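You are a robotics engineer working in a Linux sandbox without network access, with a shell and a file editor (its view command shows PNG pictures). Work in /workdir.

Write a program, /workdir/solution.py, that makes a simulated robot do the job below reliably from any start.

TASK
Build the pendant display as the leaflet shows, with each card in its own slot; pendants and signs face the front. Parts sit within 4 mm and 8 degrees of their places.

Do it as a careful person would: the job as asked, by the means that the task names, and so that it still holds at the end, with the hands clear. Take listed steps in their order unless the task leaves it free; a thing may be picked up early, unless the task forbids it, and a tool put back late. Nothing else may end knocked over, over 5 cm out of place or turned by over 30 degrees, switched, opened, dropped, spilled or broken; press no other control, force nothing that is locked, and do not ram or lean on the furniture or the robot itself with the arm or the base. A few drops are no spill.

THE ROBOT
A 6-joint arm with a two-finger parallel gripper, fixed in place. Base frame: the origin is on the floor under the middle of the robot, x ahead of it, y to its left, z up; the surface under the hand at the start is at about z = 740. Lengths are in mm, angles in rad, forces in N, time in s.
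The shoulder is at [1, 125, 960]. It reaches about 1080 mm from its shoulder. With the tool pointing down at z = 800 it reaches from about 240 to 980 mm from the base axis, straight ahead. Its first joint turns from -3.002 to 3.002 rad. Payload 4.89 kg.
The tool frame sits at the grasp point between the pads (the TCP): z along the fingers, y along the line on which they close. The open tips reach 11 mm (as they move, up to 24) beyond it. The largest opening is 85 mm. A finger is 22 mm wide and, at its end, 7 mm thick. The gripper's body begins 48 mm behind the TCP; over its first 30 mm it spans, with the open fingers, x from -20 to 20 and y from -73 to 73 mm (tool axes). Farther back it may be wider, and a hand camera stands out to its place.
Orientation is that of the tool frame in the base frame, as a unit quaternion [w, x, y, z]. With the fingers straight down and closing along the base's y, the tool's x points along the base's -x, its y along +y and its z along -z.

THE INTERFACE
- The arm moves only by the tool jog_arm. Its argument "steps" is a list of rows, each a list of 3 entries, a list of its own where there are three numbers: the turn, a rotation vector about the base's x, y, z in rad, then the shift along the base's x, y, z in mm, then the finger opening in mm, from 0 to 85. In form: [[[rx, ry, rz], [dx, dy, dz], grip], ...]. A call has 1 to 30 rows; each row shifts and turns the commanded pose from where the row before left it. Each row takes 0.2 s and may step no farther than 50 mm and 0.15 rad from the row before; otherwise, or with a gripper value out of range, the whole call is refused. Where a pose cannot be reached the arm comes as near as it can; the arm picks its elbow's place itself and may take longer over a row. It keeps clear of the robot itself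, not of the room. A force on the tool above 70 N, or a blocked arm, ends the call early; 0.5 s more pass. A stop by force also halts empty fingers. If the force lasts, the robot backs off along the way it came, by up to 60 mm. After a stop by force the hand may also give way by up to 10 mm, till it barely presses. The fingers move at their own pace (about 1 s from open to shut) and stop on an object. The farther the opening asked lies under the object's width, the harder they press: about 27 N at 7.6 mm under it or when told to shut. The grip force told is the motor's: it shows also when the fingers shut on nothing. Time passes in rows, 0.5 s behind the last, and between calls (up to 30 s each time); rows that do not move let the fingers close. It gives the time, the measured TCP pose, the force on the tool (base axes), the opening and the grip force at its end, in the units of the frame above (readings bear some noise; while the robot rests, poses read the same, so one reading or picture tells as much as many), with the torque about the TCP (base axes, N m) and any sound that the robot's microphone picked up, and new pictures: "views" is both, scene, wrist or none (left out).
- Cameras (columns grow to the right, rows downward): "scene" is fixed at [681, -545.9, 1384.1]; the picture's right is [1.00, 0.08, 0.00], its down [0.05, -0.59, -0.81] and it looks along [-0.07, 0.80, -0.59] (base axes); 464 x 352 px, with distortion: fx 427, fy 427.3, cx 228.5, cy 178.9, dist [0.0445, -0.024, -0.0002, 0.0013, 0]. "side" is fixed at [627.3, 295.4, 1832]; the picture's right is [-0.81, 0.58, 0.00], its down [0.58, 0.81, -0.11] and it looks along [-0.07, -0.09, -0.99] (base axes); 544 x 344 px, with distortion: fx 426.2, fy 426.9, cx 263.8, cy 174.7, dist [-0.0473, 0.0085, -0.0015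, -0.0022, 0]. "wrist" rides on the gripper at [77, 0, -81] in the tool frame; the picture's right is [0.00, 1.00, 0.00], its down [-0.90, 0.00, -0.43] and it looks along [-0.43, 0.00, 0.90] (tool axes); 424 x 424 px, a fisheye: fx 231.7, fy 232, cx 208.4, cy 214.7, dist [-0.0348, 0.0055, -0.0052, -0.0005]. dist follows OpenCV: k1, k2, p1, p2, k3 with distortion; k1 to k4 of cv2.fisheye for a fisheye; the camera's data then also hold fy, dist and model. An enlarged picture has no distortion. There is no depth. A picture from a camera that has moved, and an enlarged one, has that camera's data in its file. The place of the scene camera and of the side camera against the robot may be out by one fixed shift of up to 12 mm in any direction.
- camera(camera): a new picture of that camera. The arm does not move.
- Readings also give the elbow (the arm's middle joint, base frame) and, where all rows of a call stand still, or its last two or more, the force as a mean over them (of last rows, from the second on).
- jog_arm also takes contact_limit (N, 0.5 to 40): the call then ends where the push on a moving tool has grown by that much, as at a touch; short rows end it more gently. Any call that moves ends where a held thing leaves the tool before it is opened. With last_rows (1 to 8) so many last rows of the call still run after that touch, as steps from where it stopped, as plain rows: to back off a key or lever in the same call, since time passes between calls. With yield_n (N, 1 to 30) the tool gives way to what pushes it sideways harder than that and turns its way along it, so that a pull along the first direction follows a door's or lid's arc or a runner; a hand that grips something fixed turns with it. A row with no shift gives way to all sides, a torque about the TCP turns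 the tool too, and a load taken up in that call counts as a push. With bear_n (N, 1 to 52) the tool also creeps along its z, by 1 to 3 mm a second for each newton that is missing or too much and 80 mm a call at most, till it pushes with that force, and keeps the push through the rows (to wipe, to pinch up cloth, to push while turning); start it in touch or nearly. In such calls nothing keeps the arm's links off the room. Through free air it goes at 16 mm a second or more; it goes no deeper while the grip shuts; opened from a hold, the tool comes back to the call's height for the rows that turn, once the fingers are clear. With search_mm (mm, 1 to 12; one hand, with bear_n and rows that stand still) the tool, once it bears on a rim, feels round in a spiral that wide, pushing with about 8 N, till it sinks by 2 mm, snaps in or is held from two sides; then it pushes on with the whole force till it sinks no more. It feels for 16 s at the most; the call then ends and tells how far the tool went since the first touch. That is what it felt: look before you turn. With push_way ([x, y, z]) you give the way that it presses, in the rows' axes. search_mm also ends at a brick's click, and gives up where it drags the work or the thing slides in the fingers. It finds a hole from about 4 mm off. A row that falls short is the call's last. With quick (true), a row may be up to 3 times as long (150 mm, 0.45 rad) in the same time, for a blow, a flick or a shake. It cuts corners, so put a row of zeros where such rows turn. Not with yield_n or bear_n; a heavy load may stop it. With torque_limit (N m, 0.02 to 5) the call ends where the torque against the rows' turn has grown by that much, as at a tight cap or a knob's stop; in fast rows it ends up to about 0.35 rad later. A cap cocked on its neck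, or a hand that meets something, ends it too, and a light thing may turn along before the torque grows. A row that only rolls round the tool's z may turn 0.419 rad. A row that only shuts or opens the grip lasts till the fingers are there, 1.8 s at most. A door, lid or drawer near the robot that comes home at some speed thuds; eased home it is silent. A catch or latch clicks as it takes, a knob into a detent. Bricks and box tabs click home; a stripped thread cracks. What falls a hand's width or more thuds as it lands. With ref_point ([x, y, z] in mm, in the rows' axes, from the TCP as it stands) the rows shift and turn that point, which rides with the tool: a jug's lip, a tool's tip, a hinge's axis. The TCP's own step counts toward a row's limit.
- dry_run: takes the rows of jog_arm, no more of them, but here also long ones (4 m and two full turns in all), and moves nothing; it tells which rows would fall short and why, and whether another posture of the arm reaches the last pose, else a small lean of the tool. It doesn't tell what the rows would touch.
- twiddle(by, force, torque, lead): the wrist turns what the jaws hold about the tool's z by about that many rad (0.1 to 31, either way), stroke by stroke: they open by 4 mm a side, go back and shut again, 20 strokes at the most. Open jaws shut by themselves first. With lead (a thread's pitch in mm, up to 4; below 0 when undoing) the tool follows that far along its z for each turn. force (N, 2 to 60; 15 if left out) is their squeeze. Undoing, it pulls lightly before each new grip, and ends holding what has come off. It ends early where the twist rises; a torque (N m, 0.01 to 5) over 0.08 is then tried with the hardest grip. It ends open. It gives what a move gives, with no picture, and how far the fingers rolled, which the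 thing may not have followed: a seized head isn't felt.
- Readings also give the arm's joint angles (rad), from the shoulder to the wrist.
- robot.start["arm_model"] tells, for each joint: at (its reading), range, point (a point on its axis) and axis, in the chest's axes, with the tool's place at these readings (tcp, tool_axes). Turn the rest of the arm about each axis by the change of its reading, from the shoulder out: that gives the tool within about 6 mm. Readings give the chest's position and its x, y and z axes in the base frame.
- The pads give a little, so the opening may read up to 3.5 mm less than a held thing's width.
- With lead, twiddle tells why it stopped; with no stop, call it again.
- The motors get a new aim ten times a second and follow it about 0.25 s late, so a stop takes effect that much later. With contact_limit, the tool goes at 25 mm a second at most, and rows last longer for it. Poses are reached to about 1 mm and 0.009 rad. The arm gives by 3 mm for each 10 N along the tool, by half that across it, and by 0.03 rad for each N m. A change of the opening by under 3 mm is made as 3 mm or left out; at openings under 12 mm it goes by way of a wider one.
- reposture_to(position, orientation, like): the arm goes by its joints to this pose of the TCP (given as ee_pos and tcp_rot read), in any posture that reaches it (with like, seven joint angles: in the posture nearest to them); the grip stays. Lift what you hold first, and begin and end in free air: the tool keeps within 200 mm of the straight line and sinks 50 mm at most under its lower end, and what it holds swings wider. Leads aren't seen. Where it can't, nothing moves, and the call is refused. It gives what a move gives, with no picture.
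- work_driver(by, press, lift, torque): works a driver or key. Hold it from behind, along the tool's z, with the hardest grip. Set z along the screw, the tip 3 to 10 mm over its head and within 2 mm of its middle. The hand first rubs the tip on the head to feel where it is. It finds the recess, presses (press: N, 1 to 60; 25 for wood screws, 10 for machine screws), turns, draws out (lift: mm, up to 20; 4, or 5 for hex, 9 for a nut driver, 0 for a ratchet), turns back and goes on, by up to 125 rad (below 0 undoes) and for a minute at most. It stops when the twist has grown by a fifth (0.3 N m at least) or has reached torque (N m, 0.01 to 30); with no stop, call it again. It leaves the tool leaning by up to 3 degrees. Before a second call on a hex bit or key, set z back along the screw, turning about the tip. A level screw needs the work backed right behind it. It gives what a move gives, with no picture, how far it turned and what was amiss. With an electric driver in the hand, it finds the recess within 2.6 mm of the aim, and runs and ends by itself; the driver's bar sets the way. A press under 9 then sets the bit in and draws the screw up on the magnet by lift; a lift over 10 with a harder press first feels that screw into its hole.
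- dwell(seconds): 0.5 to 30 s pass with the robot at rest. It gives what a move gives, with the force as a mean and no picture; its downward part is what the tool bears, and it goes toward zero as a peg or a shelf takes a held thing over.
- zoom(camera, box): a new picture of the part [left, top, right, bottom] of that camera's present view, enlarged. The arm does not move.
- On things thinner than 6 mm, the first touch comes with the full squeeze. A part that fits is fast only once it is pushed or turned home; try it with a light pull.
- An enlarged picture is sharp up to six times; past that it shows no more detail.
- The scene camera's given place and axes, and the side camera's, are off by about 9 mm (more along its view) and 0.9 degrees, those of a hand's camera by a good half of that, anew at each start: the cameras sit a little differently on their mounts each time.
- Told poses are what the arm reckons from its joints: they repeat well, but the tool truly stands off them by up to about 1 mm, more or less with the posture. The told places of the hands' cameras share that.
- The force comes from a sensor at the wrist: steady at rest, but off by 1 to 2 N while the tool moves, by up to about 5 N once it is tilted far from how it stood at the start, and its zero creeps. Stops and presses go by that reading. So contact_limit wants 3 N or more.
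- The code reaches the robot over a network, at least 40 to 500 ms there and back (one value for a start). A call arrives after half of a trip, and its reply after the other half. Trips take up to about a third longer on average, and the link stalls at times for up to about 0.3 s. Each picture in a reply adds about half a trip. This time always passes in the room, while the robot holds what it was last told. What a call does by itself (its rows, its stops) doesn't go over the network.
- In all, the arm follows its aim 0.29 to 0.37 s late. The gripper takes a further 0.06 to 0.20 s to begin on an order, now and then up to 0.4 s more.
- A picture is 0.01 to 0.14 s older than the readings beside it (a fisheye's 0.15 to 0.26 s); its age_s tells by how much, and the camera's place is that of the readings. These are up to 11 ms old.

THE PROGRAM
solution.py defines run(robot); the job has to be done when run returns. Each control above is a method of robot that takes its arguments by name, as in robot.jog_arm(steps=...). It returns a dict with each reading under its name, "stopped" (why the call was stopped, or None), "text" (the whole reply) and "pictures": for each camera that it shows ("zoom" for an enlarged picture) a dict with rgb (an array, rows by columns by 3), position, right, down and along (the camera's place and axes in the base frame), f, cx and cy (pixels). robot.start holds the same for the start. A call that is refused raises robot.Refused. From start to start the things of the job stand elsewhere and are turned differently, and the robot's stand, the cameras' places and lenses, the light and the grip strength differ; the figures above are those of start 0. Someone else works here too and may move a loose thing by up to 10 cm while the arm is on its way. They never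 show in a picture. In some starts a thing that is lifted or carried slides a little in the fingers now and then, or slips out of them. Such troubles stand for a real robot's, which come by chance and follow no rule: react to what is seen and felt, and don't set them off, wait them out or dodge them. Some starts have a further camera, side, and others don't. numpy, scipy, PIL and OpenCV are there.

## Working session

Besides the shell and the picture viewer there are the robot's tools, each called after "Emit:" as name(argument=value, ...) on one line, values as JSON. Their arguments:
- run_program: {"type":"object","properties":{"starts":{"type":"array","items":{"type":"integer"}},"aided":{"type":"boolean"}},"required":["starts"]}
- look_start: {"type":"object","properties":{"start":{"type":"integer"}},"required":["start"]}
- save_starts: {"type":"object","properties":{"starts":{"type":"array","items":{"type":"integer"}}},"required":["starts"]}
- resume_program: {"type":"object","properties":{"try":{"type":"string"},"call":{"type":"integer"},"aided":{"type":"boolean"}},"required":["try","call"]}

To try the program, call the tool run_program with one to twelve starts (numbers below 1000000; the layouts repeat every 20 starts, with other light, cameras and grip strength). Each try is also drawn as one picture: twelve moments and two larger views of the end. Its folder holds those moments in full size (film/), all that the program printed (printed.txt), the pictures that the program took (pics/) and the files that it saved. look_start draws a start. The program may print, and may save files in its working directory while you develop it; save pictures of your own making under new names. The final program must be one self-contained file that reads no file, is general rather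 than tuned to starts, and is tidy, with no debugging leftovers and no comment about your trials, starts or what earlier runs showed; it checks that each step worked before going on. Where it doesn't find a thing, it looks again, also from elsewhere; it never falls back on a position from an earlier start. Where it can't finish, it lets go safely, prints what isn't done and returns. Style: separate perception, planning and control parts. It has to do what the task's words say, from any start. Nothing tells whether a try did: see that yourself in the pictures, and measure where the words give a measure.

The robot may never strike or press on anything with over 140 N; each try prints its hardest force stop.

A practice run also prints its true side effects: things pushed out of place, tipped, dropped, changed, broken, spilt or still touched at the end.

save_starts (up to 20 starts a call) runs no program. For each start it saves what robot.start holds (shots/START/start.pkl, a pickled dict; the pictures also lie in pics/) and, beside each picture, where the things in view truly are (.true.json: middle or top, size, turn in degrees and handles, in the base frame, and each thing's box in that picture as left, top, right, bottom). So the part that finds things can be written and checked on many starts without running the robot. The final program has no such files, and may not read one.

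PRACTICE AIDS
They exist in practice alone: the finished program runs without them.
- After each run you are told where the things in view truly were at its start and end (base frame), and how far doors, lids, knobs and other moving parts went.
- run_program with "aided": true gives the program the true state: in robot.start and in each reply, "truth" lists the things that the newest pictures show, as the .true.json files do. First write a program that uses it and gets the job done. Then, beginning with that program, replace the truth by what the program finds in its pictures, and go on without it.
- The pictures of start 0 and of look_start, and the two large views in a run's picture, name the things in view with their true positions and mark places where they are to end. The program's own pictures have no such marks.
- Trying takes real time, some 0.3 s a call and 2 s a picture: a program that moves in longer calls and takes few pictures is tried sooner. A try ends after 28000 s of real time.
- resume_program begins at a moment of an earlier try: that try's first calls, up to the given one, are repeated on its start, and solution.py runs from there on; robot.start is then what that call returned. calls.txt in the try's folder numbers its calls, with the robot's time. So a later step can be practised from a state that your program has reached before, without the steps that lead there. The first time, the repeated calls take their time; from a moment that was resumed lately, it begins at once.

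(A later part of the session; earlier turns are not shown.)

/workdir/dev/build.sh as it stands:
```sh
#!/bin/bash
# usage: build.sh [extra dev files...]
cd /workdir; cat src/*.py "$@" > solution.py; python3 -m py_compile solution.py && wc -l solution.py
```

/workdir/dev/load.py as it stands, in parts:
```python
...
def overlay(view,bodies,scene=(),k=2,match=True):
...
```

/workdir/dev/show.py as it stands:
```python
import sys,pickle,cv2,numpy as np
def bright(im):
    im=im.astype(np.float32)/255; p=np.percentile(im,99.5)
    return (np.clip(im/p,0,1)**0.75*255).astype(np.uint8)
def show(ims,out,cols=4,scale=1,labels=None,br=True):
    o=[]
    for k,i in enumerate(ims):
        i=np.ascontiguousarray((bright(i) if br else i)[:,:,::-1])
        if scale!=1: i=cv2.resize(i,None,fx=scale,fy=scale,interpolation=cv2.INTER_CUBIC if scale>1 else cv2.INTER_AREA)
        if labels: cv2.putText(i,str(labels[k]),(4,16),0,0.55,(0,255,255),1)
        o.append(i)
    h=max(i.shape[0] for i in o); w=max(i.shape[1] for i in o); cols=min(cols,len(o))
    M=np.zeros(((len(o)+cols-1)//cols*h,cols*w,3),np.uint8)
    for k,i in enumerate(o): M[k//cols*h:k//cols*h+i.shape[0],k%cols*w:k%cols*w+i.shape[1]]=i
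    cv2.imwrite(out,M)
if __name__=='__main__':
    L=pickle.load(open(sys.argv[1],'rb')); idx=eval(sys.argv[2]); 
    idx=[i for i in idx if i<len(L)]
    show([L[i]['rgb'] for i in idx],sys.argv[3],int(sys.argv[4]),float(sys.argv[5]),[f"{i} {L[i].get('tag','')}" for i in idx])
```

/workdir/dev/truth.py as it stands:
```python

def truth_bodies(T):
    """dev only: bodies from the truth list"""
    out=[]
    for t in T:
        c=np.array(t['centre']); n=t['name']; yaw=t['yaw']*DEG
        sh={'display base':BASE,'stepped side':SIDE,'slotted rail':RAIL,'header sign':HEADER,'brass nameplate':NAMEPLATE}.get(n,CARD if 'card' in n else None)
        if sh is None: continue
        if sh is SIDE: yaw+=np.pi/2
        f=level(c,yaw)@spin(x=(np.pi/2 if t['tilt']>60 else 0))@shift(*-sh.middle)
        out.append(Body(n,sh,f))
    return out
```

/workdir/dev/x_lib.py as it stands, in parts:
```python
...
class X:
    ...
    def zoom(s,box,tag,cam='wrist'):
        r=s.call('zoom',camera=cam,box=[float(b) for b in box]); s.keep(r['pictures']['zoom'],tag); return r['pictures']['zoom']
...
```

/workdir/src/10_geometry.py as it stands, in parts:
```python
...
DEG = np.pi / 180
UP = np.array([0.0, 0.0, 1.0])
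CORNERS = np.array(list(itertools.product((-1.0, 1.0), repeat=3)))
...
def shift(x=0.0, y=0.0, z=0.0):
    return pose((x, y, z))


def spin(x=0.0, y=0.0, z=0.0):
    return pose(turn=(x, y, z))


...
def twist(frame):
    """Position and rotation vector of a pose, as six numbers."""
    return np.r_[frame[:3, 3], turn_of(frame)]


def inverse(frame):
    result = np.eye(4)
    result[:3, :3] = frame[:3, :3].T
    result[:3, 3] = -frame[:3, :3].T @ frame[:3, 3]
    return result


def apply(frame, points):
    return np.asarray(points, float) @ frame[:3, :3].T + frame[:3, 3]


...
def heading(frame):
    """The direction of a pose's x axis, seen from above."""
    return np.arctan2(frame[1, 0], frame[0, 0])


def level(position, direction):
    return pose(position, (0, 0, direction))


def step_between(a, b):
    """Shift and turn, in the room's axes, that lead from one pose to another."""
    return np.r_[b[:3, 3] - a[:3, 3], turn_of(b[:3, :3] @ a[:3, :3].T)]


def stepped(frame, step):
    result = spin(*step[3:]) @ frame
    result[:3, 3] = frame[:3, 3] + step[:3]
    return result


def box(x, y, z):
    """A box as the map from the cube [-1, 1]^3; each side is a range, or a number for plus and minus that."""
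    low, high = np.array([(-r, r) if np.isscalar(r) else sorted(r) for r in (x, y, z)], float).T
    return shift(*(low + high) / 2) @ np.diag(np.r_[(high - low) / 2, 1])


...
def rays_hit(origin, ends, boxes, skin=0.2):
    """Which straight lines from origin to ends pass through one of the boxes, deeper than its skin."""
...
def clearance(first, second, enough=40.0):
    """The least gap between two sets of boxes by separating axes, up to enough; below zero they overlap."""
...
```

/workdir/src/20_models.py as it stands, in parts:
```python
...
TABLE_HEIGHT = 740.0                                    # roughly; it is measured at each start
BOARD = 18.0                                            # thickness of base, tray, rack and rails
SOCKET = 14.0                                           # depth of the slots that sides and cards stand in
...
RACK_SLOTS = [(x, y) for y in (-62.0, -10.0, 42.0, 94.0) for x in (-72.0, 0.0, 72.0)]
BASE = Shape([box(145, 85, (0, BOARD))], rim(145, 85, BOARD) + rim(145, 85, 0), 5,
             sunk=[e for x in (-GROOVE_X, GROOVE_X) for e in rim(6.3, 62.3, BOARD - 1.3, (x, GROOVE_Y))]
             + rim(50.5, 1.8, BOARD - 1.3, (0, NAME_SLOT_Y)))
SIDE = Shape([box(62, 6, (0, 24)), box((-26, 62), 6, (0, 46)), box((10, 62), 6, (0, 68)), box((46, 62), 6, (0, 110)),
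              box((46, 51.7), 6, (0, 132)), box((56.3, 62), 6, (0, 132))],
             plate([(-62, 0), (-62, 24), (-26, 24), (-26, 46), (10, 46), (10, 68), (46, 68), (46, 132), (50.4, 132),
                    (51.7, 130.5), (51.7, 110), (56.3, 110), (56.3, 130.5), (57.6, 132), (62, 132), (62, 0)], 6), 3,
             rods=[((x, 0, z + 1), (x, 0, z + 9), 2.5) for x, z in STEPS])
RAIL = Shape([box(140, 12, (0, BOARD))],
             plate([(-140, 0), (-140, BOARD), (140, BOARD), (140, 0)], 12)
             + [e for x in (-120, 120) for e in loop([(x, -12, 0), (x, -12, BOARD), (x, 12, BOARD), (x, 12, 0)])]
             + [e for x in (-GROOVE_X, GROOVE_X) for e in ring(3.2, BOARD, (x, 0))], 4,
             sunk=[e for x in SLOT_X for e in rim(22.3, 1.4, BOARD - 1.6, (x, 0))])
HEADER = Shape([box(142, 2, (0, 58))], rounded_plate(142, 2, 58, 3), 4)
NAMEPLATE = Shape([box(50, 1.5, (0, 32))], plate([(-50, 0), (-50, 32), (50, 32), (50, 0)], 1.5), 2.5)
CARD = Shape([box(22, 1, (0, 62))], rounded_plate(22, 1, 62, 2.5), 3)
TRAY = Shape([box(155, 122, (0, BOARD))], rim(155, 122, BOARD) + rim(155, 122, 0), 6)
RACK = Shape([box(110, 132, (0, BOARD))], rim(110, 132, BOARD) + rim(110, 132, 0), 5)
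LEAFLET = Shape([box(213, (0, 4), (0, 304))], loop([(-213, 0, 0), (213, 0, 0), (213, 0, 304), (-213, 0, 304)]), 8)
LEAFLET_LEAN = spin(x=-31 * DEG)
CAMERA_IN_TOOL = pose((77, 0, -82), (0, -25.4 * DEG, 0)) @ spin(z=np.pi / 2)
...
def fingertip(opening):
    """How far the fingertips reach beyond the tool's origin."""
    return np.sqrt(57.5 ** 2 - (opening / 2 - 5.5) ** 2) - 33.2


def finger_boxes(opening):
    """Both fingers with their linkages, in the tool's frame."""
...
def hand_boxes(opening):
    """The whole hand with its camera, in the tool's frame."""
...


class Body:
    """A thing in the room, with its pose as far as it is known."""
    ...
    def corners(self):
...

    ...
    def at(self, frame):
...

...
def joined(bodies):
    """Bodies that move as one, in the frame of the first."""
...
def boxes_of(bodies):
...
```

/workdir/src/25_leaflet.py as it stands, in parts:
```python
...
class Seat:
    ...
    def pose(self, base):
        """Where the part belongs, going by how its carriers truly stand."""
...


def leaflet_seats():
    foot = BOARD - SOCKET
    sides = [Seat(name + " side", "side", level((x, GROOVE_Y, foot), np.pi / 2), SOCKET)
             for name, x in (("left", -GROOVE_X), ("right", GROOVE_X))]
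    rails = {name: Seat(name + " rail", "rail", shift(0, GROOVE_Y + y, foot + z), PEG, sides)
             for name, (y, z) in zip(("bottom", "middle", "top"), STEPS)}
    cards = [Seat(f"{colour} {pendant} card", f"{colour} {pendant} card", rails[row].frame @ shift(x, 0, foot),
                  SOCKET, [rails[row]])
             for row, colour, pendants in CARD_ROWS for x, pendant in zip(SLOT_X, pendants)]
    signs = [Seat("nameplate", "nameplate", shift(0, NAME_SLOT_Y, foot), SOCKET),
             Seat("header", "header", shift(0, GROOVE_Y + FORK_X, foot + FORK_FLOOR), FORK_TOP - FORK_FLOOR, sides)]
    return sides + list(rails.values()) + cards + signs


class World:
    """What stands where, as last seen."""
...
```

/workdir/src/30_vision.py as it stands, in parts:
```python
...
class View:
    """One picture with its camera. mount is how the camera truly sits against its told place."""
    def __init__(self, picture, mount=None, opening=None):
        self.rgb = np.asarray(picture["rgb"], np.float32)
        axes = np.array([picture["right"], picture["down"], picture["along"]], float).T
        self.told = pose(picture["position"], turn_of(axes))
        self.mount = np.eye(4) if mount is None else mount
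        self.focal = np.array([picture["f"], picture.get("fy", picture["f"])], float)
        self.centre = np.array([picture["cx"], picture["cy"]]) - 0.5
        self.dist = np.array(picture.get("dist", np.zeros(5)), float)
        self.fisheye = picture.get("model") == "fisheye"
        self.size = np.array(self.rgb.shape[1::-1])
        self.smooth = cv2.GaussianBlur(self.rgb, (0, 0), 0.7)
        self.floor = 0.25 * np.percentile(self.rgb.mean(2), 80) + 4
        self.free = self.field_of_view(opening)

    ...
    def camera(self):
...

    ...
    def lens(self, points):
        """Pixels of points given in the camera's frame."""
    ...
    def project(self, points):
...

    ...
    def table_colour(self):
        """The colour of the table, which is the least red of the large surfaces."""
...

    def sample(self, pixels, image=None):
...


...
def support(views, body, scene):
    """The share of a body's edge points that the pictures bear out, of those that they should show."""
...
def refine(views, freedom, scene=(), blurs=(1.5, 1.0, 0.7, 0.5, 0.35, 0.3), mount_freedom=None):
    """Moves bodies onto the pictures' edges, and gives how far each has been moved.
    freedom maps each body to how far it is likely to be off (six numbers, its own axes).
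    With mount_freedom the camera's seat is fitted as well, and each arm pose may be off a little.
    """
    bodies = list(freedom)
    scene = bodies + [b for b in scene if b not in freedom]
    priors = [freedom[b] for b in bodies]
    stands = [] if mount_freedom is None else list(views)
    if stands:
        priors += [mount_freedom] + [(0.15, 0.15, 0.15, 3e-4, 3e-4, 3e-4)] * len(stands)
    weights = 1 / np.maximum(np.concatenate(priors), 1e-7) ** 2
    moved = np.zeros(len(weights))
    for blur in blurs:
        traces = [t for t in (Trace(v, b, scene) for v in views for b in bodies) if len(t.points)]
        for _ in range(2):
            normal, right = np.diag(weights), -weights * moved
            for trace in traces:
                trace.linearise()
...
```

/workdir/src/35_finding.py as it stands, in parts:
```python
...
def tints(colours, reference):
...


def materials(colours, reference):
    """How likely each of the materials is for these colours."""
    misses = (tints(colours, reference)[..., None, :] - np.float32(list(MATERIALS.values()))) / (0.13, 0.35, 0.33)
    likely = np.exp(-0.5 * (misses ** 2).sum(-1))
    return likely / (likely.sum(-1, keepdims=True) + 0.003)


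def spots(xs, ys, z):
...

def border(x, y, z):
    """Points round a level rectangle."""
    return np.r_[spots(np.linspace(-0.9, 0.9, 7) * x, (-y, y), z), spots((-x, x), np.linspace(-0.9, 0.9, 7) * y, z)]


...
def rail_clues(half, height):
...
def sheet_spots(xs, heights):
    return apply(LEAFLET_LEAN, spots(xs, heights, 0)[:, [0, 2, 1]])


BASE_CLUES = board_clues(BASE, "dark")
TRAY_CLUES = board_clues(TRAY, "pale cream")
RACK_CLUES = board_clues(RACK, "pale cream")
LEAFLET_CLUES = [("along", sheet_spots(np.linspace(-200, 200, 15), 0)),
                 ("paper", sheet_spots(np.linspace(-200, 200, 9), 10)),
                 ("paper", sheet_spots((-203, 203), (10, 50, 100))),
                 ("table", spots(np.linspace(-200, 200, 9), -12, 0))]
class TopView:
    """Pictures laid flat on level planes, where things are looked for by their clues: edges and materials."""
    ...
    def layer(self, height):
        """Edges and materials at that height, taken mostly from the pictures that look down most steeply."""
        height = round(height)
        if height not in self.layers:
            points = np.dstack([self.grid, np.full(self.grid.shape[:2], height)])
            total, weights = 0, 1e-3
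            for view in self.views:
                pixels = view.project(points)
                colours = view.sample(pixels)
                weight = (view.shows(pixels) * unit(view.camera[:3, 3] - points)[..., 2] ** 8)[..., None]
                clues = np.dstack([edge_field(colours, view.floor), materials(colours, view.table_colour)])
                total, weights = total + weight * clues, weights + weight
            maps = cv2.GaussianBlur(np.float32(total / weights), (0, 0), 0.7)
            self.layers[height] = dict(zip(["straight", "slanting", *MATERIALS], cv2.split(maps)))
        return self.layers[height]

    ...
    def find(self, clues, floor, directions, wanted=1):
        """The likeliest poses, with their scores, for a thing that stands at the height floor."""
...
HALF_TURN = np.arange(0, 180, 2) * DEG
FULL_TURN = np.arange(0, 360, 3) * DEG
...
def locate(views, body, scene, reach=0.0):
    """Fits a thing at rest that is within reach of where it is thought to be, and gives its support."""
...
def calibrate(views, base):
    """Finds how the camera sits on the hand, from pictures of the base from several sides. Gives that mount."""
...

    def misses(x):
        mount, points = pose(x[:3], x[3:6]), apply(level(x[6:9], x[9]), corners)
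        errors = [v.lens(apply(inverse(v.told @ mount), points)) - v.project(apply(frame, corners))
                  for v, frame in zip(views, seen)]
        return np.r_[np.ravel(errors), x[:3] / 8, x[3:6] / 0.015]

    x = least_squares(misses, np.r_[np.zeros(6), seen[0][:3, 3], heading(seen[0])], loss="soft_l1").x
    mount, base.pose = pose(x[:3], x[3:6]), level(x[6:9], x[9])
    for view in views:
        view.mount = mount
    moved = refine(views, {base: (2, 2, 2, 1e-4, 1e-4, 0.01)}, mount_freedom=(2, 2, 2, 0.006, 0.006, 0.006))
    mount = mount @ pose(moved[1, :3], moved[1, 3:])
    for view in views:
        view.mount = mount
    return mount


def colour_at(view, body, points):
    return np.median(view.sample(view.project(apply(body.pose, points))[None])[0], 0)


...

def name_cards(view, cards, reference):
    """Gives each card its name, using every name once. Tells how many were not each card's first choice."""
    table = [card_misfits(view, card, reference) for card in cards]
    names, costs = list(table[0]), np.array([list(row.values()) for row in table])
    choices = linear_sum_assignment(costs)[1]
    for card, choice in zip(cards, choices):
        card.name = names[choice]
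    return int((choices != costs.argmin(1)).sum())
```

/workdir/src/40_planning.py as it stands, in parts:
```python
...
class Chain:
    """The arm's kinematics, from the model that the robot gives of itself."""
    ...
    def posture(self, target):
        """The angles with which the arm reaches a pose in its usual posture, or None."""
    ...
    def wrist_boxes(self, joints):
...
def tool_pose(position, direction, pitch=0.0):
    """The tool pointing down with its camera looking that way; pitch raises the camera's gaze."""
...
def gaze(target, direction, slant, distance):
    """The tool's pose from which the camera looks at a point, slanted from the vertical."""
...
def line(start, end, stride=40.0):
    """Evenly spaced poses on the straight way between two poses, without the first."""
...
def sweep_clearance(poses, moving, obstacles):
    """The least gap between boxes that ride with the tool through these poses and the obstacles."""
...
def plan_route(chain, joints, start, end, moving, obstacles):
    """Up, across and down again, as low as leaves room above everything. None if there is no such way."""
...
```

```bash
cd /workdir && python3 - <<'E'
s=open('src/35_finding.py').read()
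a=s.index("def colour_at"); b=s.index("def name_cards")
s=s[:a]+'''CARD_TINTS = {"black": (0.42, 0.05, -2.1), "teal": (-1.5, 0.1, -0.3), "white": (0.35, -0.04, 0.45)}
BLUE, ORANGE, BRASS = (-0.3, 0.8, -0.8), (0.9, -1.8, -0.4), (0.67, -2.4, -0.1)


def face_spots(xs, heights, y):
    return spots(xs, heights, y)[:, [0, 2, 1]]


def colour_at(view, body, points):
    return np.median(view.sample(view.project(apply(body.pose, points))[None])[0], 0)


def card_misfits(view, card, reference):
    """How badly a card's face fits each name, by the card's colour and by its pendant's middle and flanks."""
    def misfit(seen, wanted):
        return np.linalg.norm((seen - wanted) * (1, 0.5, 0.6))

    ground, middle, flanks = (tints(colour_at(view, card, points), reference) for points in (
        face_spots((-16, -13, 13, 16), (48, 53), -1), face_spots((-1, 1), (29, 31, 33), -3), face_spots((-7, 7), 31, -3)))
    pendants = {"ring": (ground, flanks), "round": (BLUE, BLUE), "diamond": (ORANGE, ORANGE), "bar": (BRASS, ground)}
    return {f"{colour} {pendant} card": misfit(ground, tint) + misfit(middle, centre) + 0.5 * misfit(flanks, sides)
            for colour, tint in CARD_TINTS.items() for pendant, (centre, sides) in pendants.items()}


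'''+s[b:]
s=s.replace("apply(LEAFLET_LEAN, spots(xs, heights, 0)[:, [0, 2, 1]])","apply(LEAFLET_LEAN, face_spots(xs, heights, 0))")
s=s.replace('''def face_spots(xs, heights, y):
    return spots(xs, heights, y)[:, [0, 2, 1]]


''','')
s=s.replace('''def border(x, y, z):''','''def face_spots(xs, heights, y):
    return spots(xs, heights, y)[:, [0, 2, 1]]


def border(x, y, z):''')
s=s.replace('''    mount, base.pose = pose(x[:3], x[3:6]), level(x[6:9], x[9])
    for view in views:
        view.mount = mount
    moved = refine(views, {base: (2, 2, 2, 1e-4, 1e-4, 0.01)}, mount_freedom=(2, 2, 2, 0.006, 0.006, 0.006))
    mount = mount @ pose(moved[1, :3], moved[1, 3:])
    for view in views:
        view.mount = mount
    return mount
''','''    base.pose = level(x[6:9], x[9])
    return adjust_mount(views, pose(x[:3], x[3:6]), base, ())


def adjust_mount(views, mount, base, scene):
    """Improves a roughly known mount on the edges of the base, and gives it."""
    for view in views:
        view.mount = mount
    moved = refine(views, {base: (2, 2, 2, 1e-4, 1e-4, 0.01)}, scene, (2.5, 2, 1.5, 1, 0.7, 0.5, 0.35, 0.3),
                   mount_freedom=(3, 3, 3, 0.008, 0.008, 0.008))
    mount = mount @ pose(moved[1, :3], moved[1, 3:])
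    for view in views:
        view.mount = mount
    return mount


def find_rails(views, top, scene, table, wanted):
    """The rails that stand or lie on the table or on one of the boards."""
    fits = []
    for floor in (table, table + BOARD):
        for half, height, roll in ((12, 18, np.eye(4)), (9, 24, shift(0, 9, 12) @ spin(x=np.pi / 2))):
            for _, frame in top.find(rail_clues(half, height), floor, HALF_TURN, wanted + 2):
                rail = Body("rail", RAIL, frame @ roll)
                below = rays_hit(rail.middle, rail.middle - [[0, 0, 20]], boxes_of(scene), skin=-4)[0]
                if (below or floor == table) and clearance(rail.boxes, boxes_of(scene)) > -8:
                    fits.append((locate(views, rail, scene, 6), rail))
    rails = []
    for fit, rail in sorted(fits, key=lambda pair: -pair[0]):
        note("rail?", round(fit, 2), rail.middle.round(), rail.pose[2, 2].round(1))  # dev
        if fit > 0.5 and len(rails) < wanted and clearance(rail.boxes, boxes_of(scene + rails)) > -3:
            rails.append(rail)
    return rails
''')
open('src/35_finding.py','w').write(s)
s=open('src/30_vision.py').read()
s=s.replace("[(0.15, 0.15, 0.15, 3e-4, 3e-4, 3e-4)]","[(0.2, 0.2, 0.2, 5e-4, 5e-4, 5e-4)]")
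open('src/30_vision.py','w').write(s)
E
cat > src/45_grasps.py <<'E'


SPARE = 12.0        # how much wider than a part the fingers open
HOVER = 45.0        # how far over its grip the hand stops to look


def plumb(part):
    """The pose that a part takes when upright fingers close on it: what leans in a slot is set straight."""
    if part.pose[2, 2] < 0.95:
        return part.pose
    return level(apply(part.pose, (0, 0, SOCKET / 2)), heading(part.pose)) @ shift(z=-SOCKET / 2)


def grip_width(part):
    return np.ptp(part.shape.corners @ (part.pose[:3, :3].T @ np.cross(UP, part.pose[:3, 0])))


def grip_choices(part):
    """Where the fingertips may go, each with a cost: along the part, below its top, and which way round."""
    if part.shape is SIDE:
        return [(0, 20, 86, 0), (2, 20, 86, np.pi)]
    if part.shape is RAIL:
        return [(abs(x) / 40 + (13 - bite) / 2, x, bite, way) for x in (0, -30, 30, -60, 60, -90, 90, -122, 122)
                for bite in (13, 9, 5) for way in (0, np.pi)]
    if part.shape is HEADER:
        return [(0, -25, 16, 0), (0, 25, 16, np.pi)]
    return [(0, 0, 12, way) for way in (0, np.pi)]


def grasps_of(part):
    """The tool's poses in the part's frame, with their costs."""
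    stand = part.at(plumb(part))
    top = level((*stand.middle[:2], stand.corners[:, 2].max()), heading(stand.pose))
    back = shift(z=-fingertip(grip_width(stand)))
    return [(cost + abs(pitch) / 6, inverse(stand.pose) @ top @ tool_pose((x, 0, -bite), way, pitch * DEG) @ back)
            for cost, x, bite, way in grip_choices(part) for pitch in (0, -10, 10, -20, 20)]


def plan_grasp(chain, world, part, goals):
    """The best way to take a part so that it can be set down at one of the goals: (grasp, goal), or None."""
    width, obstacles = grip_width(part.at(plumb(part))), world.obstacles([part])
    hands = np.concatenate([hand_boxes(width + SPARE), finger_boxes(width)])
    ceiling = max(body.corners[:, 2].max() for body in world.bodies([world.leaflet])) + 20

    def room(frame, grasp):
        tool = frame @ grasp
        rise = max(ceiling - part.at(frame).corners[:, 2].min(), HOVER)
        postures = [chain.posture(shift(z=z) @ tool) for z in (0, min(rise, 100))]
        if any(joints is None for joints in postures):
            return -99
        return min(sweep_clearance([tool] + line(tool, shift(z=rise) @ tool, 12), hands, obstacles),
                   clearance(chain.wrist_boxes(postures[0]), obstacles))

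    best, least = None, np.inf
    choices = [(cost + extra, grasp, goal) for cost, grasp in grasps_of(part) for extra, goal in goals]
    for cost, grasp, goal in sorted(choices, key=lambda choice: choice[0]):
        if cost >= least:
            break
        gap = clearance(grasp @ hand_boxes(width + SPARE), part.shape.boxes)
        gap = gap if gap < 0.5 else min(gap + 2, room(plumb(part), grasp))
        gap = gap if gap < 0.5 else min(gap, room(goal, grasp))
        if gap >= 0.5 and cost + 2 * max(3 - gap, 0) < least:
            best, least = (grasp, goal), cost + 2 * max(3 - gap, 0)
    return best
E
cat > src/50_control.py <<'E'


# ======================================================================
# Control: the robot's calls, in terms of poses
# ======================================================================

class Trouble(Exception):
    """A step did not go as planned."""


class Arm:
    """Moves the tool through poses and takes pictures with the hand's camera."""

    def __init__(self, robot):
        self.robot, self.reading = robot, robot.start
        self.chain = Chain(robot.start)
        self.grip = min(robot.start["opening"], 85.0)
        self.mount, self.bias = np.eye(4), np.zeros(6)
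        self.held_width = 0.0
        self.wide = self.view(robot.start["pictures"]["wrist"])
        self.aim = self.tool

    @property
    def read_tool(self):
        w, x, y, z = self.reading["tcp_rot"]
        return pose(self.reading["ee_pos"], Rotation.from_quat([x, y, z, w]).as_rotvec())

    @property
    def tool(self):
        """The tool's pose, in keeping with the camera places that the pictures tell."""
        return stepped(self.read_tool, self.bias)

    @property
    def joints(self):
        return np.array(self.reading["joint angles"])[self.chain.live]

    @property
    def opening(self):
        return float(np.clip(max(self.reading["opening"], self.held_width), 0, 85))

    @property
    def force(self):
        return np.array(self.reading["force"])

    def follow(self, poses, rest=1, **options):
        """Goes through the poses; gives the reason if the robot stopped on the way."""
        rows, last = [], self.aim
        for frame in list(poses) + [poses[-1]] * rest:
            step = step_between(last, frame)
            rows.append([step[3:].tolist(), step[:3].tolist(), float(self.grip)])
            last = frame
        for first in range(0, len(rows), 30):
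            self.reading = self.robot.jog_arm(steps=rows[first:first + 30], **options)
            if self.reading["stopped"]:
                note("STOP", self.reading["stopped"], self.force)  # dev
                self.aim = self.tool
                return self.reading["stopped"]
        self.aim = last
        return None

    def feel_to(self, goal, stride, limit):
        """Goes straight from where the tool truly is to a pose, and stops where it is pushed back."""
        self.aim = self.tool
        return self.follow(line(self.aim, goal, stride), contact_limit=limit)

    def set_grip(self, opening):
        self.grip = opening
        return self.follow([self.aim], rest=2)

    def view(self, picture):
        view = View(picture, self.mount, self.opening)
        self.bias = step_between(self.read_tool, view.tool)
        return view

    def photo(self):
        """The hand camera's whole picture."""
        return self.view(self.robot.camera(camera="wrist")["pictures"]["wrist"])

    def close_up(self, points):
        """An enlarged picture of the part of the view that holds these points."""
        pixels = self.wide.lens(apply(inverse(self.tool @ CAMERA_IN_TOOL @ self.mount), points))
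        pixels = np.clip(pixels, 0, self.wide.size)
        low, high = pixels.min(0), pixels.max(0)
        half = np.clip((high - low).max() / 2 + 8, 36, 125)
        middle = np.clip((low + high) / 2, half, self.wide.size - half)
        frame = [float(v) for v in np.r_[middle - half, middle + half]]
        return self.view(self.robot.zoom(camera="wrist", box=frame)["pictures"]["zoom"])
E
cat > src/60_job.py <<'E'


# ======================================================================
# The job
# ======================================================================

class Builder:
    def __init__(self, robot):
        self.arm, self.world = Arm(robot), World()
        self.held = self.grasp = None
        scene = robot.start["pictures"]["scene"]
        origin, sight = np.array(scene["position"]), np.array(scene["along"])
        self.centre = origin + sight * (TABLE_HEIGHT - origin[2]) / sight[2]
        self.outward = np.arctan2(self.centre[1], self.centre[0])

    # ---- moving and looking

    def route_to(self, goal, floor=25.0):
        arm, moving = self.arm, hand_boxes(max(self.arm.grip, self.arm.opening))
        if self.held:
            moving = np.concatenate([moving, inverse(self.grasp) @ self.held.shape.boxes])
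        return plan_route(arm.chain, arm.joints, arm.tool, goal, moving, self.world.obstacles([self.held], floor))

    def travel(self, goals, floor=25.0):
        """Goes to the first of the poses that there is a free way to."""
        for goal in goals:
            route = self.route_to(goal, floor)
            if route:
                self.arm.aim = self.arm.tool
                stop = self.arm.follow(route)
                if stop:
                    raise Trouble(f"the arm was stopped on its way ({stop})")
                return
        raise Trouble("no free way for the arm")

    def look_at(self, target, direction, slant, distance, floor=25.0):
        self.travel([gaze(target, direction + turn, (slant + more) * DEG, distance)
                     for turn in (0, -0.4, 0.4, -0.8, 0.8) for more in (0, 12, -12)], floor)

    def look(self, points):
        """Pictures of these points from where the hand is."""
        view = self.arm.close_up(points)
        pixels = view.project(points)
        return [view] + ([self.arm.photo()] if ((pixels < -20) | (pixels > view.size + 20)).any() else [])

    # ---- finding everything

    def overview(self):
        world, views = self.world, []
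        sideways = np.array([-np.sin(self.outward), np.cos(self.outward), 0])
        for offset in (300, 0, -300):
            self.look_at(self.centre + offset * sideways, self.outward, 25, 470, floor=280)
            views.append(self.arm.photo())
        top = TopView(views, self.centre, 600)
        for name, shape, clues in (("base", BASE, BASE_CLUES), ("rack", RACK, RACK_CLUES), ("tray", TRAY, TRAY_CLUES)):
            score, frame = top.find(clues, world.table, HALF_TURN)[0]
            note(name, score)  # dev
            setattr(world, name, Body(name, shape, frame))
        return views

    def survey(self):
        arm, world = self.arm, self.world
        wide = self.overview()
        base, close = world.base, []
        outward = np.arctan2(base.middle[1], base.middle[0])
        for turn, slant in ((-95, 12), (95, 20), (0, 42)):
            self.look_at(base.middle, outward + turn * DEG, slant, 370, floor=190)
            close.append(arm.close_up(base.corners))
        wide.append(arm.photo())
        arm.mount = calibrate(close, base)
        world.table = base.pose[2, 3]
        note("mount", twist(arm.mount), [round(support([v], base, ()), 2) for v in close])  # dev
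        for view in wide:
            view.mount = arm.mount
        top = TopView(wide, self.centre, 600)
        score, frame = top.find(LEAFLET_CLUES, world.table, FULL_TURN)[0]
        world.leaflet = Body("leaflet", LEAFLET, frame @ LEAFLET_LEAN)
        note("leaflet", score, twist(frame))  # dev
        for board, clues in ((world.tray, TRAY_CLUES), (world.rack, RACK_CLUES)):
            board.pose = top.find(clues, world.table, HALF_TURN)[0][1]
        self.look_at(world.tray.middle, np.arctan2(*world.tray.middle[1::-1]), 10, 360, floor=190)
        wide.append(arm.photo())
        self.read_tray(wide)
        top = TopView(wide, self.centre, 600)
        world.parts += find_rails(wide + close, top, world.bodies(), world.table, 3)
        self.read_rack(wide)
        self.calibrate_closely(close)

    def read_tray(self, views):
        world, tray = self.world, self.world.tray
        locate(views, tray, world.bodies(), 7)
        fits = []
        for turn in (0, np.pi):
            frame = tray.pose @ spin(z=turn)
            parts = [Body("side", SIDE, frame @ shift(x, -52, 4)) for x in (-76, 76)]
            parts.append(Body("header", HEADER, frame @ level((0, -103, 4), np.pi)))
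            fits.append(([locate(views, part, [tray] + parts, 4) for part in parts], frame, parts))
        scores, tray.pose, parts = max(fits, key=lambda fit: sum(fit[0]))
        note("tray parts", np.round([fit[0] for fit in fits], 2).tolist())  # dev
        world.parts += parts

    def read_rack(self, views):
        world, rack = self.world, self.world.rack
        locate(views, rack, world.bodies(), 7)
        fits = []
        for turn in (0, np.pi):
            frame = rack.pose @ spin(z=turn)
            parts = [Body("card", CARD, frame @ shift(x, y, 4)) for x, y in RACK_SLOTS]
            parts.append(Body("nameplate", NAMEPLATE, frame @ shift(0, -110.5, 17)))
            fits.append((np.mean([locate(views, part, [rack] + parts) for part in parts]), frame, parts))
        score, rack.pose, parts = max(fits, key=lambda fit: fit[0])
        world.parts += parts
        self.look_at(apply(rack.pose, (0, 16, 35)), heading(rack.pose) + np.pi / 2, 38, 330)
        front = self.arm.close_up(apply(rack.pose, spots((-105, 105), (-120, 110), 50)))
        scores = [locate([front] + views, part, world.bodies()) for part in parts]
        doubts = name_cards(front, parts[:-1], views[1].table_colour * front.table_colour[1] / views[1].table_colour[1])
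        note("rack", [round(fit[0], 2) for fit in fits], np.round(scores, 2), doubts)  # dev

    def calibrate_closely(self, views):
        """Looks at one spot of the base from as near as the work is done, from all sides."""
        arm, world, base = self.arm, self.world, self.world.base
        others = boxes_of(world.bodies([base]))
        x = max((-1, 1), key=lambda x: clearance(base.pose @ box((60 * x, 145 * x), 85, (20, 150))[None], others, 200))
        spot = apply(base.pose, (95 * x, -45, BOARD))
        for turn in np.arange(4) * np.pi / 2:
            goals = [tool_pose(spot + z * UP, heading(base.pose) + turn) for z in (75, 100, 130)]
            goals = [g for g in goals if clearance(g @ hand_boxes(85), world.obstacles()) > 15 and self.route_to(g)]
            if goals:
                self.travel(goals)
                views.append(arm.close_up(spot + CORNERS * (60, 60, 0)))
        arm.mount = adjust_mount(views, arm.mount, base, world.bodies())
        note("mount", twist(arm.mount), [round(support([v], base, world.bodies()), 2) for v in views])  # dev
        for body in world.bodies([base]):
            body.pose = shift(z=base.pose[2, 3] - world.table) @ body.pose
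        world.table = base.pose[2, 3]

    # ---- handling one part

    def pick(self, part, goals):
        arm, world = self.arm, self.world
        plan = plan_grasp(arm.chain, world, part, goals)
        if plan is None:
            raise Trouble(f"no room to grip the {part.name}")
        grasp, goal = plan
        width = grip_width(part.at(plumb(part)))
        arm.grip = width + SPARE
        rise = part.corners[:, 2].max() + HOVER - (plumb(part) @ grasp)[2, 3] + 10
        self.travel([shift(z=rise) @ plumb(part) @ grasp])
        for reach in (6, 0):
            before = part.pose
            fit = locate(self.look(part.corners), part, world.bodies(), reach)
            note("pick", part.name, round(fit, 2), twist(inverse(before) @ part.pose))  # dev
            if fit < 0.35:
                raise Trouble(f"the {part.name} is not where it was")
            if arm.feel_to(plumb(part) @ grasp, 4.0, 6):
                raise Trouble(f"the fingers met something at the {part.name}")
        arm.set_grip(0)
        note("grip", arm.reading["opening"], arm.force)  # dev
        if abs(arm.reading["opening"] - width + 1.5) > 3.5:
            raise Trouble(f"the {part.name} is not between the fingers")
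        self.held, self.grasp, arm.held_width = part, grasp, width
        if arm.feel_to(shift(z=22) @ arm.tool, 2.0, 15):
            raise Trouble(f"the {part.name} did not come free")
        return goal

    def measure_held(self, views):
        part, tool = self.held, self.arm.tool
        part.pose = tool @ inverse(self.grasp)
        refine(views, {part: (2, 0.4, 2, 0.004, 0.04, 0.004)}, self.world.bodies(), (3, 2, 1.5, 1, 0.7, 0.5, 0.3))
        fit = support(views, part, self.world.bodies())
        note("held", round(fit, 2), twist(self.grasp @ inverse(tool) @ part.pose))  # dev
        self.grasp = inverse(part.pose) @ tool

    def measure_display(self, views, seat, reach):
        world = self.world
        members = [world.base] + world.built
        display = joined(members)
        fit = locate(views, display, world.bodies(members), reach)
        move = display.pose @ inverse(world.base.pose)
        note("display", round(fit, 2), twist(inverse(world.base.pose) @ display.pose))  # dev
        if fit < 0.35:
            raise Trouble("the display is not where it was")
        for body in members:
            body.pose = move @ body.pose

    def insert(self, seat):
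        arm, world, part = self.arm, self.world, self.held
        self.travel([shift(z=seat.depth + 18) @ seat.pose(world.base) @ self.grasp])
        for attempt in range(5):
            part.pose = arm.tool @ inverse(self.grasp)
            views = self.look(np.r_[part.corners, part.at(seat.pose(world.base)).corners])
            self.measure_display(views, seat, 0 if attempt else 5)
            self.measure_held(views)
            entry = shift(z=seat.depth + 4) @ seat.pose(world.base)
            miss = np.abs((part.corners - part.at(entry).corners)[part.shape.corners[:, 2] < 1, :2]).max()
            note("miss", round(miss, 2))  # dev
            if attempt and miss < 0.5:
                break
            if arm.feel_to(entry @ self.grasp, 3.0, 6):
                raise Trouble(f"the {part.name} met something over its seat")
        start = arm.tool
        stop = arm.follow(line(arm.aim, shift(z=-seat.depth - 4 - 4) @ arm.aim, 1.1), contact_limit=6)
        part.pose = arm.tool @ inverse(self.grasp)
        note("down", bool(stop), twist(inverse(seat.pose(world.base)) @ part.pose), arm.force)  # dev

    def release(self):
        arm = self.arm
        arm.set_grip(arm.held_width + SPARE)
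        self.held, arm.held_width = None, 0.0
        arm.follow(line(arm.aim, arm.aim @ shift(z=-HOVER), 8))

    def fill(self, seat):
        world = self.world
        part = next(part for part in world.loose if part.name == seat.kind)
        frame = seat.pose(world.base)
        goals = [(0, frame)] + ([(0, frame @ spin(z=np.pi))] if part.shape is RAIL else [])
        if self.pick(part, goals) is not frame:
            self.grasp = spin(z=np.pi) @ self.grasp
        self.insert(seat)
        self.release()
        part.pose = seat.pose(world.base)
        fit = locate(self.look(part.corners), part, world.bodies(), 3)
        note("SEATED", seat.name, round(fit, 2), twist(inverse(seat.pose(world.base)) @ part.pose))  # dev
        seat.part = part


def run(robot):
    builder = Builder(robot)
    builder.survey()
    for seat in ORDER(builder.world.seats):
        builder.fill(seat)
E
cat > dev/hooks.py <<'E'


# ---------------------------------------------------------------- dev hooks
import pickle, traceback
np.set_printoptions(precision=3, suppress=True, linewidth=200)
NOTES, LOG, CALLS = [], [], [0]
ORDER = lambda seats: seats


def note(*a):
    NOTES.append("[%d|%d] " % (CALLS[0], len(LOG) - 1) + " ".join(str(x) for x in a).replace("np.float64", "").replace("np.float32", ""))


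_run, _Builder = run, Builder


class Spy:
    def __init__(self, robot):
        self.robot, self.start, self.Refused, self.builder, self.last = robot, robot.start, robot.Refused, None, {}

    def __getattr__(self, name):
        def call(**k):
            r = getattr(self.robot, name)(**k)
            CALLS[0] += 1
            for p in r["pictures"].values():
                b = self.builder
                bodies = [(x.name, [n for n, s in globals().items() if s is x.shape][0], x.pose.copy()) for x in b.world.bodies()]
                LOG.append(dict(p, rgb=cv2.imencode(".png", p["rgb"])[1], call=CALLS[0], mount=b.arm.mount, opening=b.arm.opening,
                                bodies=bodies, held=b.held.name if b.held else None, grasp=b.grasp, truth=r.get("truth")))
            if name == "jog_arm":
                self.text = r["text"]
                if r["stopped"] or "sound" in r["text"]:
                    note("TEXT", [l for l in r["text"].split("\n") if "sound" in l or "heard" in l])
            return r
        return call


def run(robot):
    spy = Spy(robot)
    global Builder

    class Builder(_Builder):
        def __init__(self, robot):
            super().__init__(robot)
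            spy.builder = self
    try:
        _run(spy)
    except BaseException as e:
        note("CRASH", traceback.format_exc()[-900:])
        print("CRASH", repr(e))
    open("notes.txt", "w").write("\n".join(NOTES) + "\n")
    pickle.dump(LOG, open("log.pkl", "wb"))
E
cat > dev/x1.py <<'E'
ORDER = lambda s: s[:5] + [s[-2]] + s[5:7] + s[9:10] + s[13:14] + [s[-1]]
E
dev/build.sh dev/hooks.py dev/x1.py
```

```text
1388 solution.py
```

Emit:
run_program(starts=[1], aided=true)

```text
start 1: the program ran to its end; ended at 163 s after 67 calls; force stops 0; side effects: none; picture: runs/007_start1/film.png
truly, at the start (base frame, mm): display base middle [552.0, 183.0, 749.0], turned -48.0 degrees; stepped side middle [299.0, 271.0, 810.0], turned -45.0 degrees; stepped side middle [407.0, 378.0, 810.0], turned -45.0 degrees; slotted rail middle [243.0, 436.0, 767.0], turned 45.0 degrees; slotted rail middle [280.0, 399.0, 767.0], turned 45.0 degrees; slotted rail middle [316.0, 362.0, 767.0], turned 45.0 degrees; header sign middle [388.0, 289.0, 773.0], turned -135.0 degrees; brass nameplate middle [677.0, -111.0, 773.0], turned -43.0 degrees; round pendant card middle [780.0, -2.0, 775.0], turned -43.0 degrees; bar pendant card middle [761.0, -126.0, 775.0], turned -43.0 degrees; ring pendant card middle [763.0, 86.0, 775.0], turned -43.0 degrees; diamond pendant card middle [745.0, -39.0, 775.0], turned -43.0 degrees; bar pendant card middle [656.0, -28.0, 775.0], turned -43.0 degrees; ring pendant card middle [868.0, -12.0, 775.0], turned -43.0 degrees; diamond pendant card middle [797.0, -88.0, 775.0], turned -43.0 degrees; round pendant card middle [692.0, 10.0, 775.0], turned -43.0 degrees
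truly, at the end (base frame, mm): display base middle [552.0, 183.0, 749.0], turned -48.0 degrees; stepped side middle [476.0, 290.0, 814.0], turned -48.0 degrees; stepped side middle [417.0, 367.0, 824.0], turned -46.0 degrees; slotted rail middle [243.0, 436.0, 767.0], turned 45.0 degrees; slotted rail middle [280.0, 399.0, 767.0], turned 45.0 degrees; slotted rail middle [316.0, 362.0, 767.0], turned 45.0 degrees; header sign middle [388.0, 289.0, 773.0], turned -135.0 degrees; brass nameplate middle [677.0, -111.0, 773.0], turned -43.0 degrees; round pendant card middle [780.0, -2.0, 775.0], turned -43.0 degrees; bar pendant card middle [761.0, -126.0, 775.0], turned -43.0 degrees; ring pendant card middle [763.0, 86.0, 775.0], turned -43.0 degrees; diamond pendant card middle [745.0, -39.0, 775.0], turned -43.0 degrees; bar pendant card middle [656.0, -28.0, 775.0], turned -43.0 degrees; ring pendant card middle [868.0, -12.0, 775.0], turned -43.0 degrees; diamond pendant card middle [797.0, -88.0, 775.0], turned -43.0 degrees; round pendant card middle [692.0, 10.0, 775.0], turned -43.0 degrees
CRASH Trouble('the arm was stopped on its way (stopped in row 8: the held thing left the tool; the commanded pose is now the measured one)')
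```

```bash
cd /workdir; grep -v "rail?" runs/007_start1/notes.txt | cut -c1-220 | head -60; cat > dev/lv.py <<'E'
# usage: lv.py rundir "indices" cols scale [o]  (o: overlay the bodies as logged with the NEXT picture, p: as logged with this one)
exec(open('/workdir/dev/load.py').read())
def load(d):
    L=pickle.load(open(d+'/log.pkl','rb'))
    for e in L: e['rgb']=cv2.imdecode(e['rgb'],1)
    return L
def bodies(e): return [Body(n,globals()[s],p) for n,s,p in e['bodies']]
def vw(e): return View(e,e['mount'],e['opening'])
if __name__=='__main__' and len(sys.argv)>4:
    L=load(sys.argv[1]); idx=[i for i in eval(sys.argv[2]) if i<len(L)]; k=float(sys.argv[4]); ims=[]
    for i in idx:
        if len(sys.argv)>5:
            j=i
            if sys.argv[5]=='o':
                while j<len(L)-1 and L[j]['call']-L[i]['call']==j-i: j+=1
            ims.append(overlay(vw(L[i]),bodies(L[j]),k=k))
        else: ims.append(cv2.resize(bright(L[i]['rgb']),None,fx=k,fy=k,interpolation=cv2.INTER_CUBIC if k>1 else cv2.INTER_AREA))
    show([np.ascontiguousarray(i[::-1,::-1]) for i in ims],'/workdir/tmp/a.png',int(sys.argv[3]),1,idx,br=False)
E
python3 dev/lv.py runs/007_start1 "range(9,26)" 6 0.7
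```

```text
[6|2] base 0.86087227
[6|2] rack 0.778416
[6|2] tray 0.7898268
[14|6] mount [-0.489  3.039  2.031  0.012  0.003  0.004] [(0.91), (0.86), (0.9)]
[14|6] leaflet 0.83134633 [640.822 395.93  740.595   0.      0.     -0.942]
[16|7] tray parts [[0.6600000262260437, 0.6200000047683716, 0.6899999976158142], [0.36000001430511475, 0.4000000059604645, 0.5099999904632568]]
[18|8] rack [(0.36), (0.82)] [0.79 0.83 0.77 0.77 0.76 0.77 0.84 0.75 0.8  0.77 0.86 0.68 0.69] 2
[27|12] mount [-1.389  2.951  2.063  0.012  0.005  0.001] [(0.91), (0.86), (0.94), (0.89), (0.81), (0.74), (0.74)]
[30|13] pick side 0.83 [-0.271 -0.08  -0.058 -0.001  0.     0.009]
[34|15] pick side 0.76 [ 0.471  0.201  0.113 -0.    -0.    -0.004]
[36|15] grip 12.0 [-0.2  0.   0.2]
[40|17] display 0.93 [-0.55  -0.554  0.041  0.    -0.002 -0.   ]
[40|17] held 0.69 [ 0.087  0.017 -0.489  0.002  0.008 -0.003]
[40|17] miss 1.53
[43|19] display 0.92 [ 0.085 -0.112 -0.13   0.    -0.001 -0.002]
[43|19] held 0.82 [-0.076  0.006  0.005  0.001  0.002 -0.   ]
[43|19] miss 0.71
[46|21] display 0.93 [ 0.02   0.014 -0.043  0.    -0.001  0.   ]
[46|21] held 0.8 [-0.292  0.027  0.079  0.     0.005  0.   ]
[46|21] miss 0.87
[49|23] display 0.92 [-0.073  0.172 -0.057 -0.    -0.001 -0.   ]
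[49|23] held 0.79 [ 0.364  0.033 -0.501 -0.    -0.001 -0.   ]
[49|23] miss 1.26
[52|25] display 0.92 [ 0.01  -0.226  0.03   0.    -0.     0.001]
[52|25] held 0.8 [ 0.251 -0.002  0.299 -0.    -0.007  0.001]
[52|25] miss 0.74
[54|25] TEXT []
[54|25] STOP stopped in row 17: the force on the tool changed by as much as was asked; the commanded pose now lies on the row's line, as far along as the tool got [0.1 0.2 0.3]
[54|25] down True [ 0.405  0.181  4.328  0.004 -0.001  0.   ] [0.1 0.2 0.3]
[57|26] SEATED left side 0.85 [ 2.122  0.137  0.07   0.    -0.     0.001]
[59|27] pick side 0.81 [-0.435  0.933 -0.07  -0.001  0.     0.004]
[63|29] pick side 0.78 [ 0.467  0.074 -0.113 -0.    -0.     0.001]
[65|29] grip 12.0 [-0.2  0.   0.1]
[67|29] TEXT ['heard: thud']
[67|29] STOP stopped in row 8: the held thing left the tool; the commanded pose is now the measured one [-0.2  0.   0.1]
[67|29] CRASH Traceback (most recent call last):
  File "solution.py", line 1382, in run
    _run(spy)
    ~~~~^^^^^
  File "solution.py", line 1335, in run
    builder.fill(seat)
    ~~~~~~~~~~~~^^^^^^
  File "solution.py", line 1323, in fill
    self.insert(seat)
    ~~~~~~~~~~~^^^^^^
  File "solution.py", line 1292, in insert
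    self.travel([shift(z=seat.depth + 18) @ seat.pose(world.base) @ self.grasp])
    ~~~~~~~~~~~^^^^^^^^^^^^^^^^^^^^^^^^^^^^^^^^^^^^^^^^^^^^^^^^^^^^^^^^^^^^^^^^^
  File "solution.py", line 1136, in travel
    raise Trouble(f"the arm was stopped on its way ({stop})")
<run_path>.Trouble: the arm was stopped on its way (stopped in row 8: the held thing left the tool; the commanded pose is now the measured one)
```

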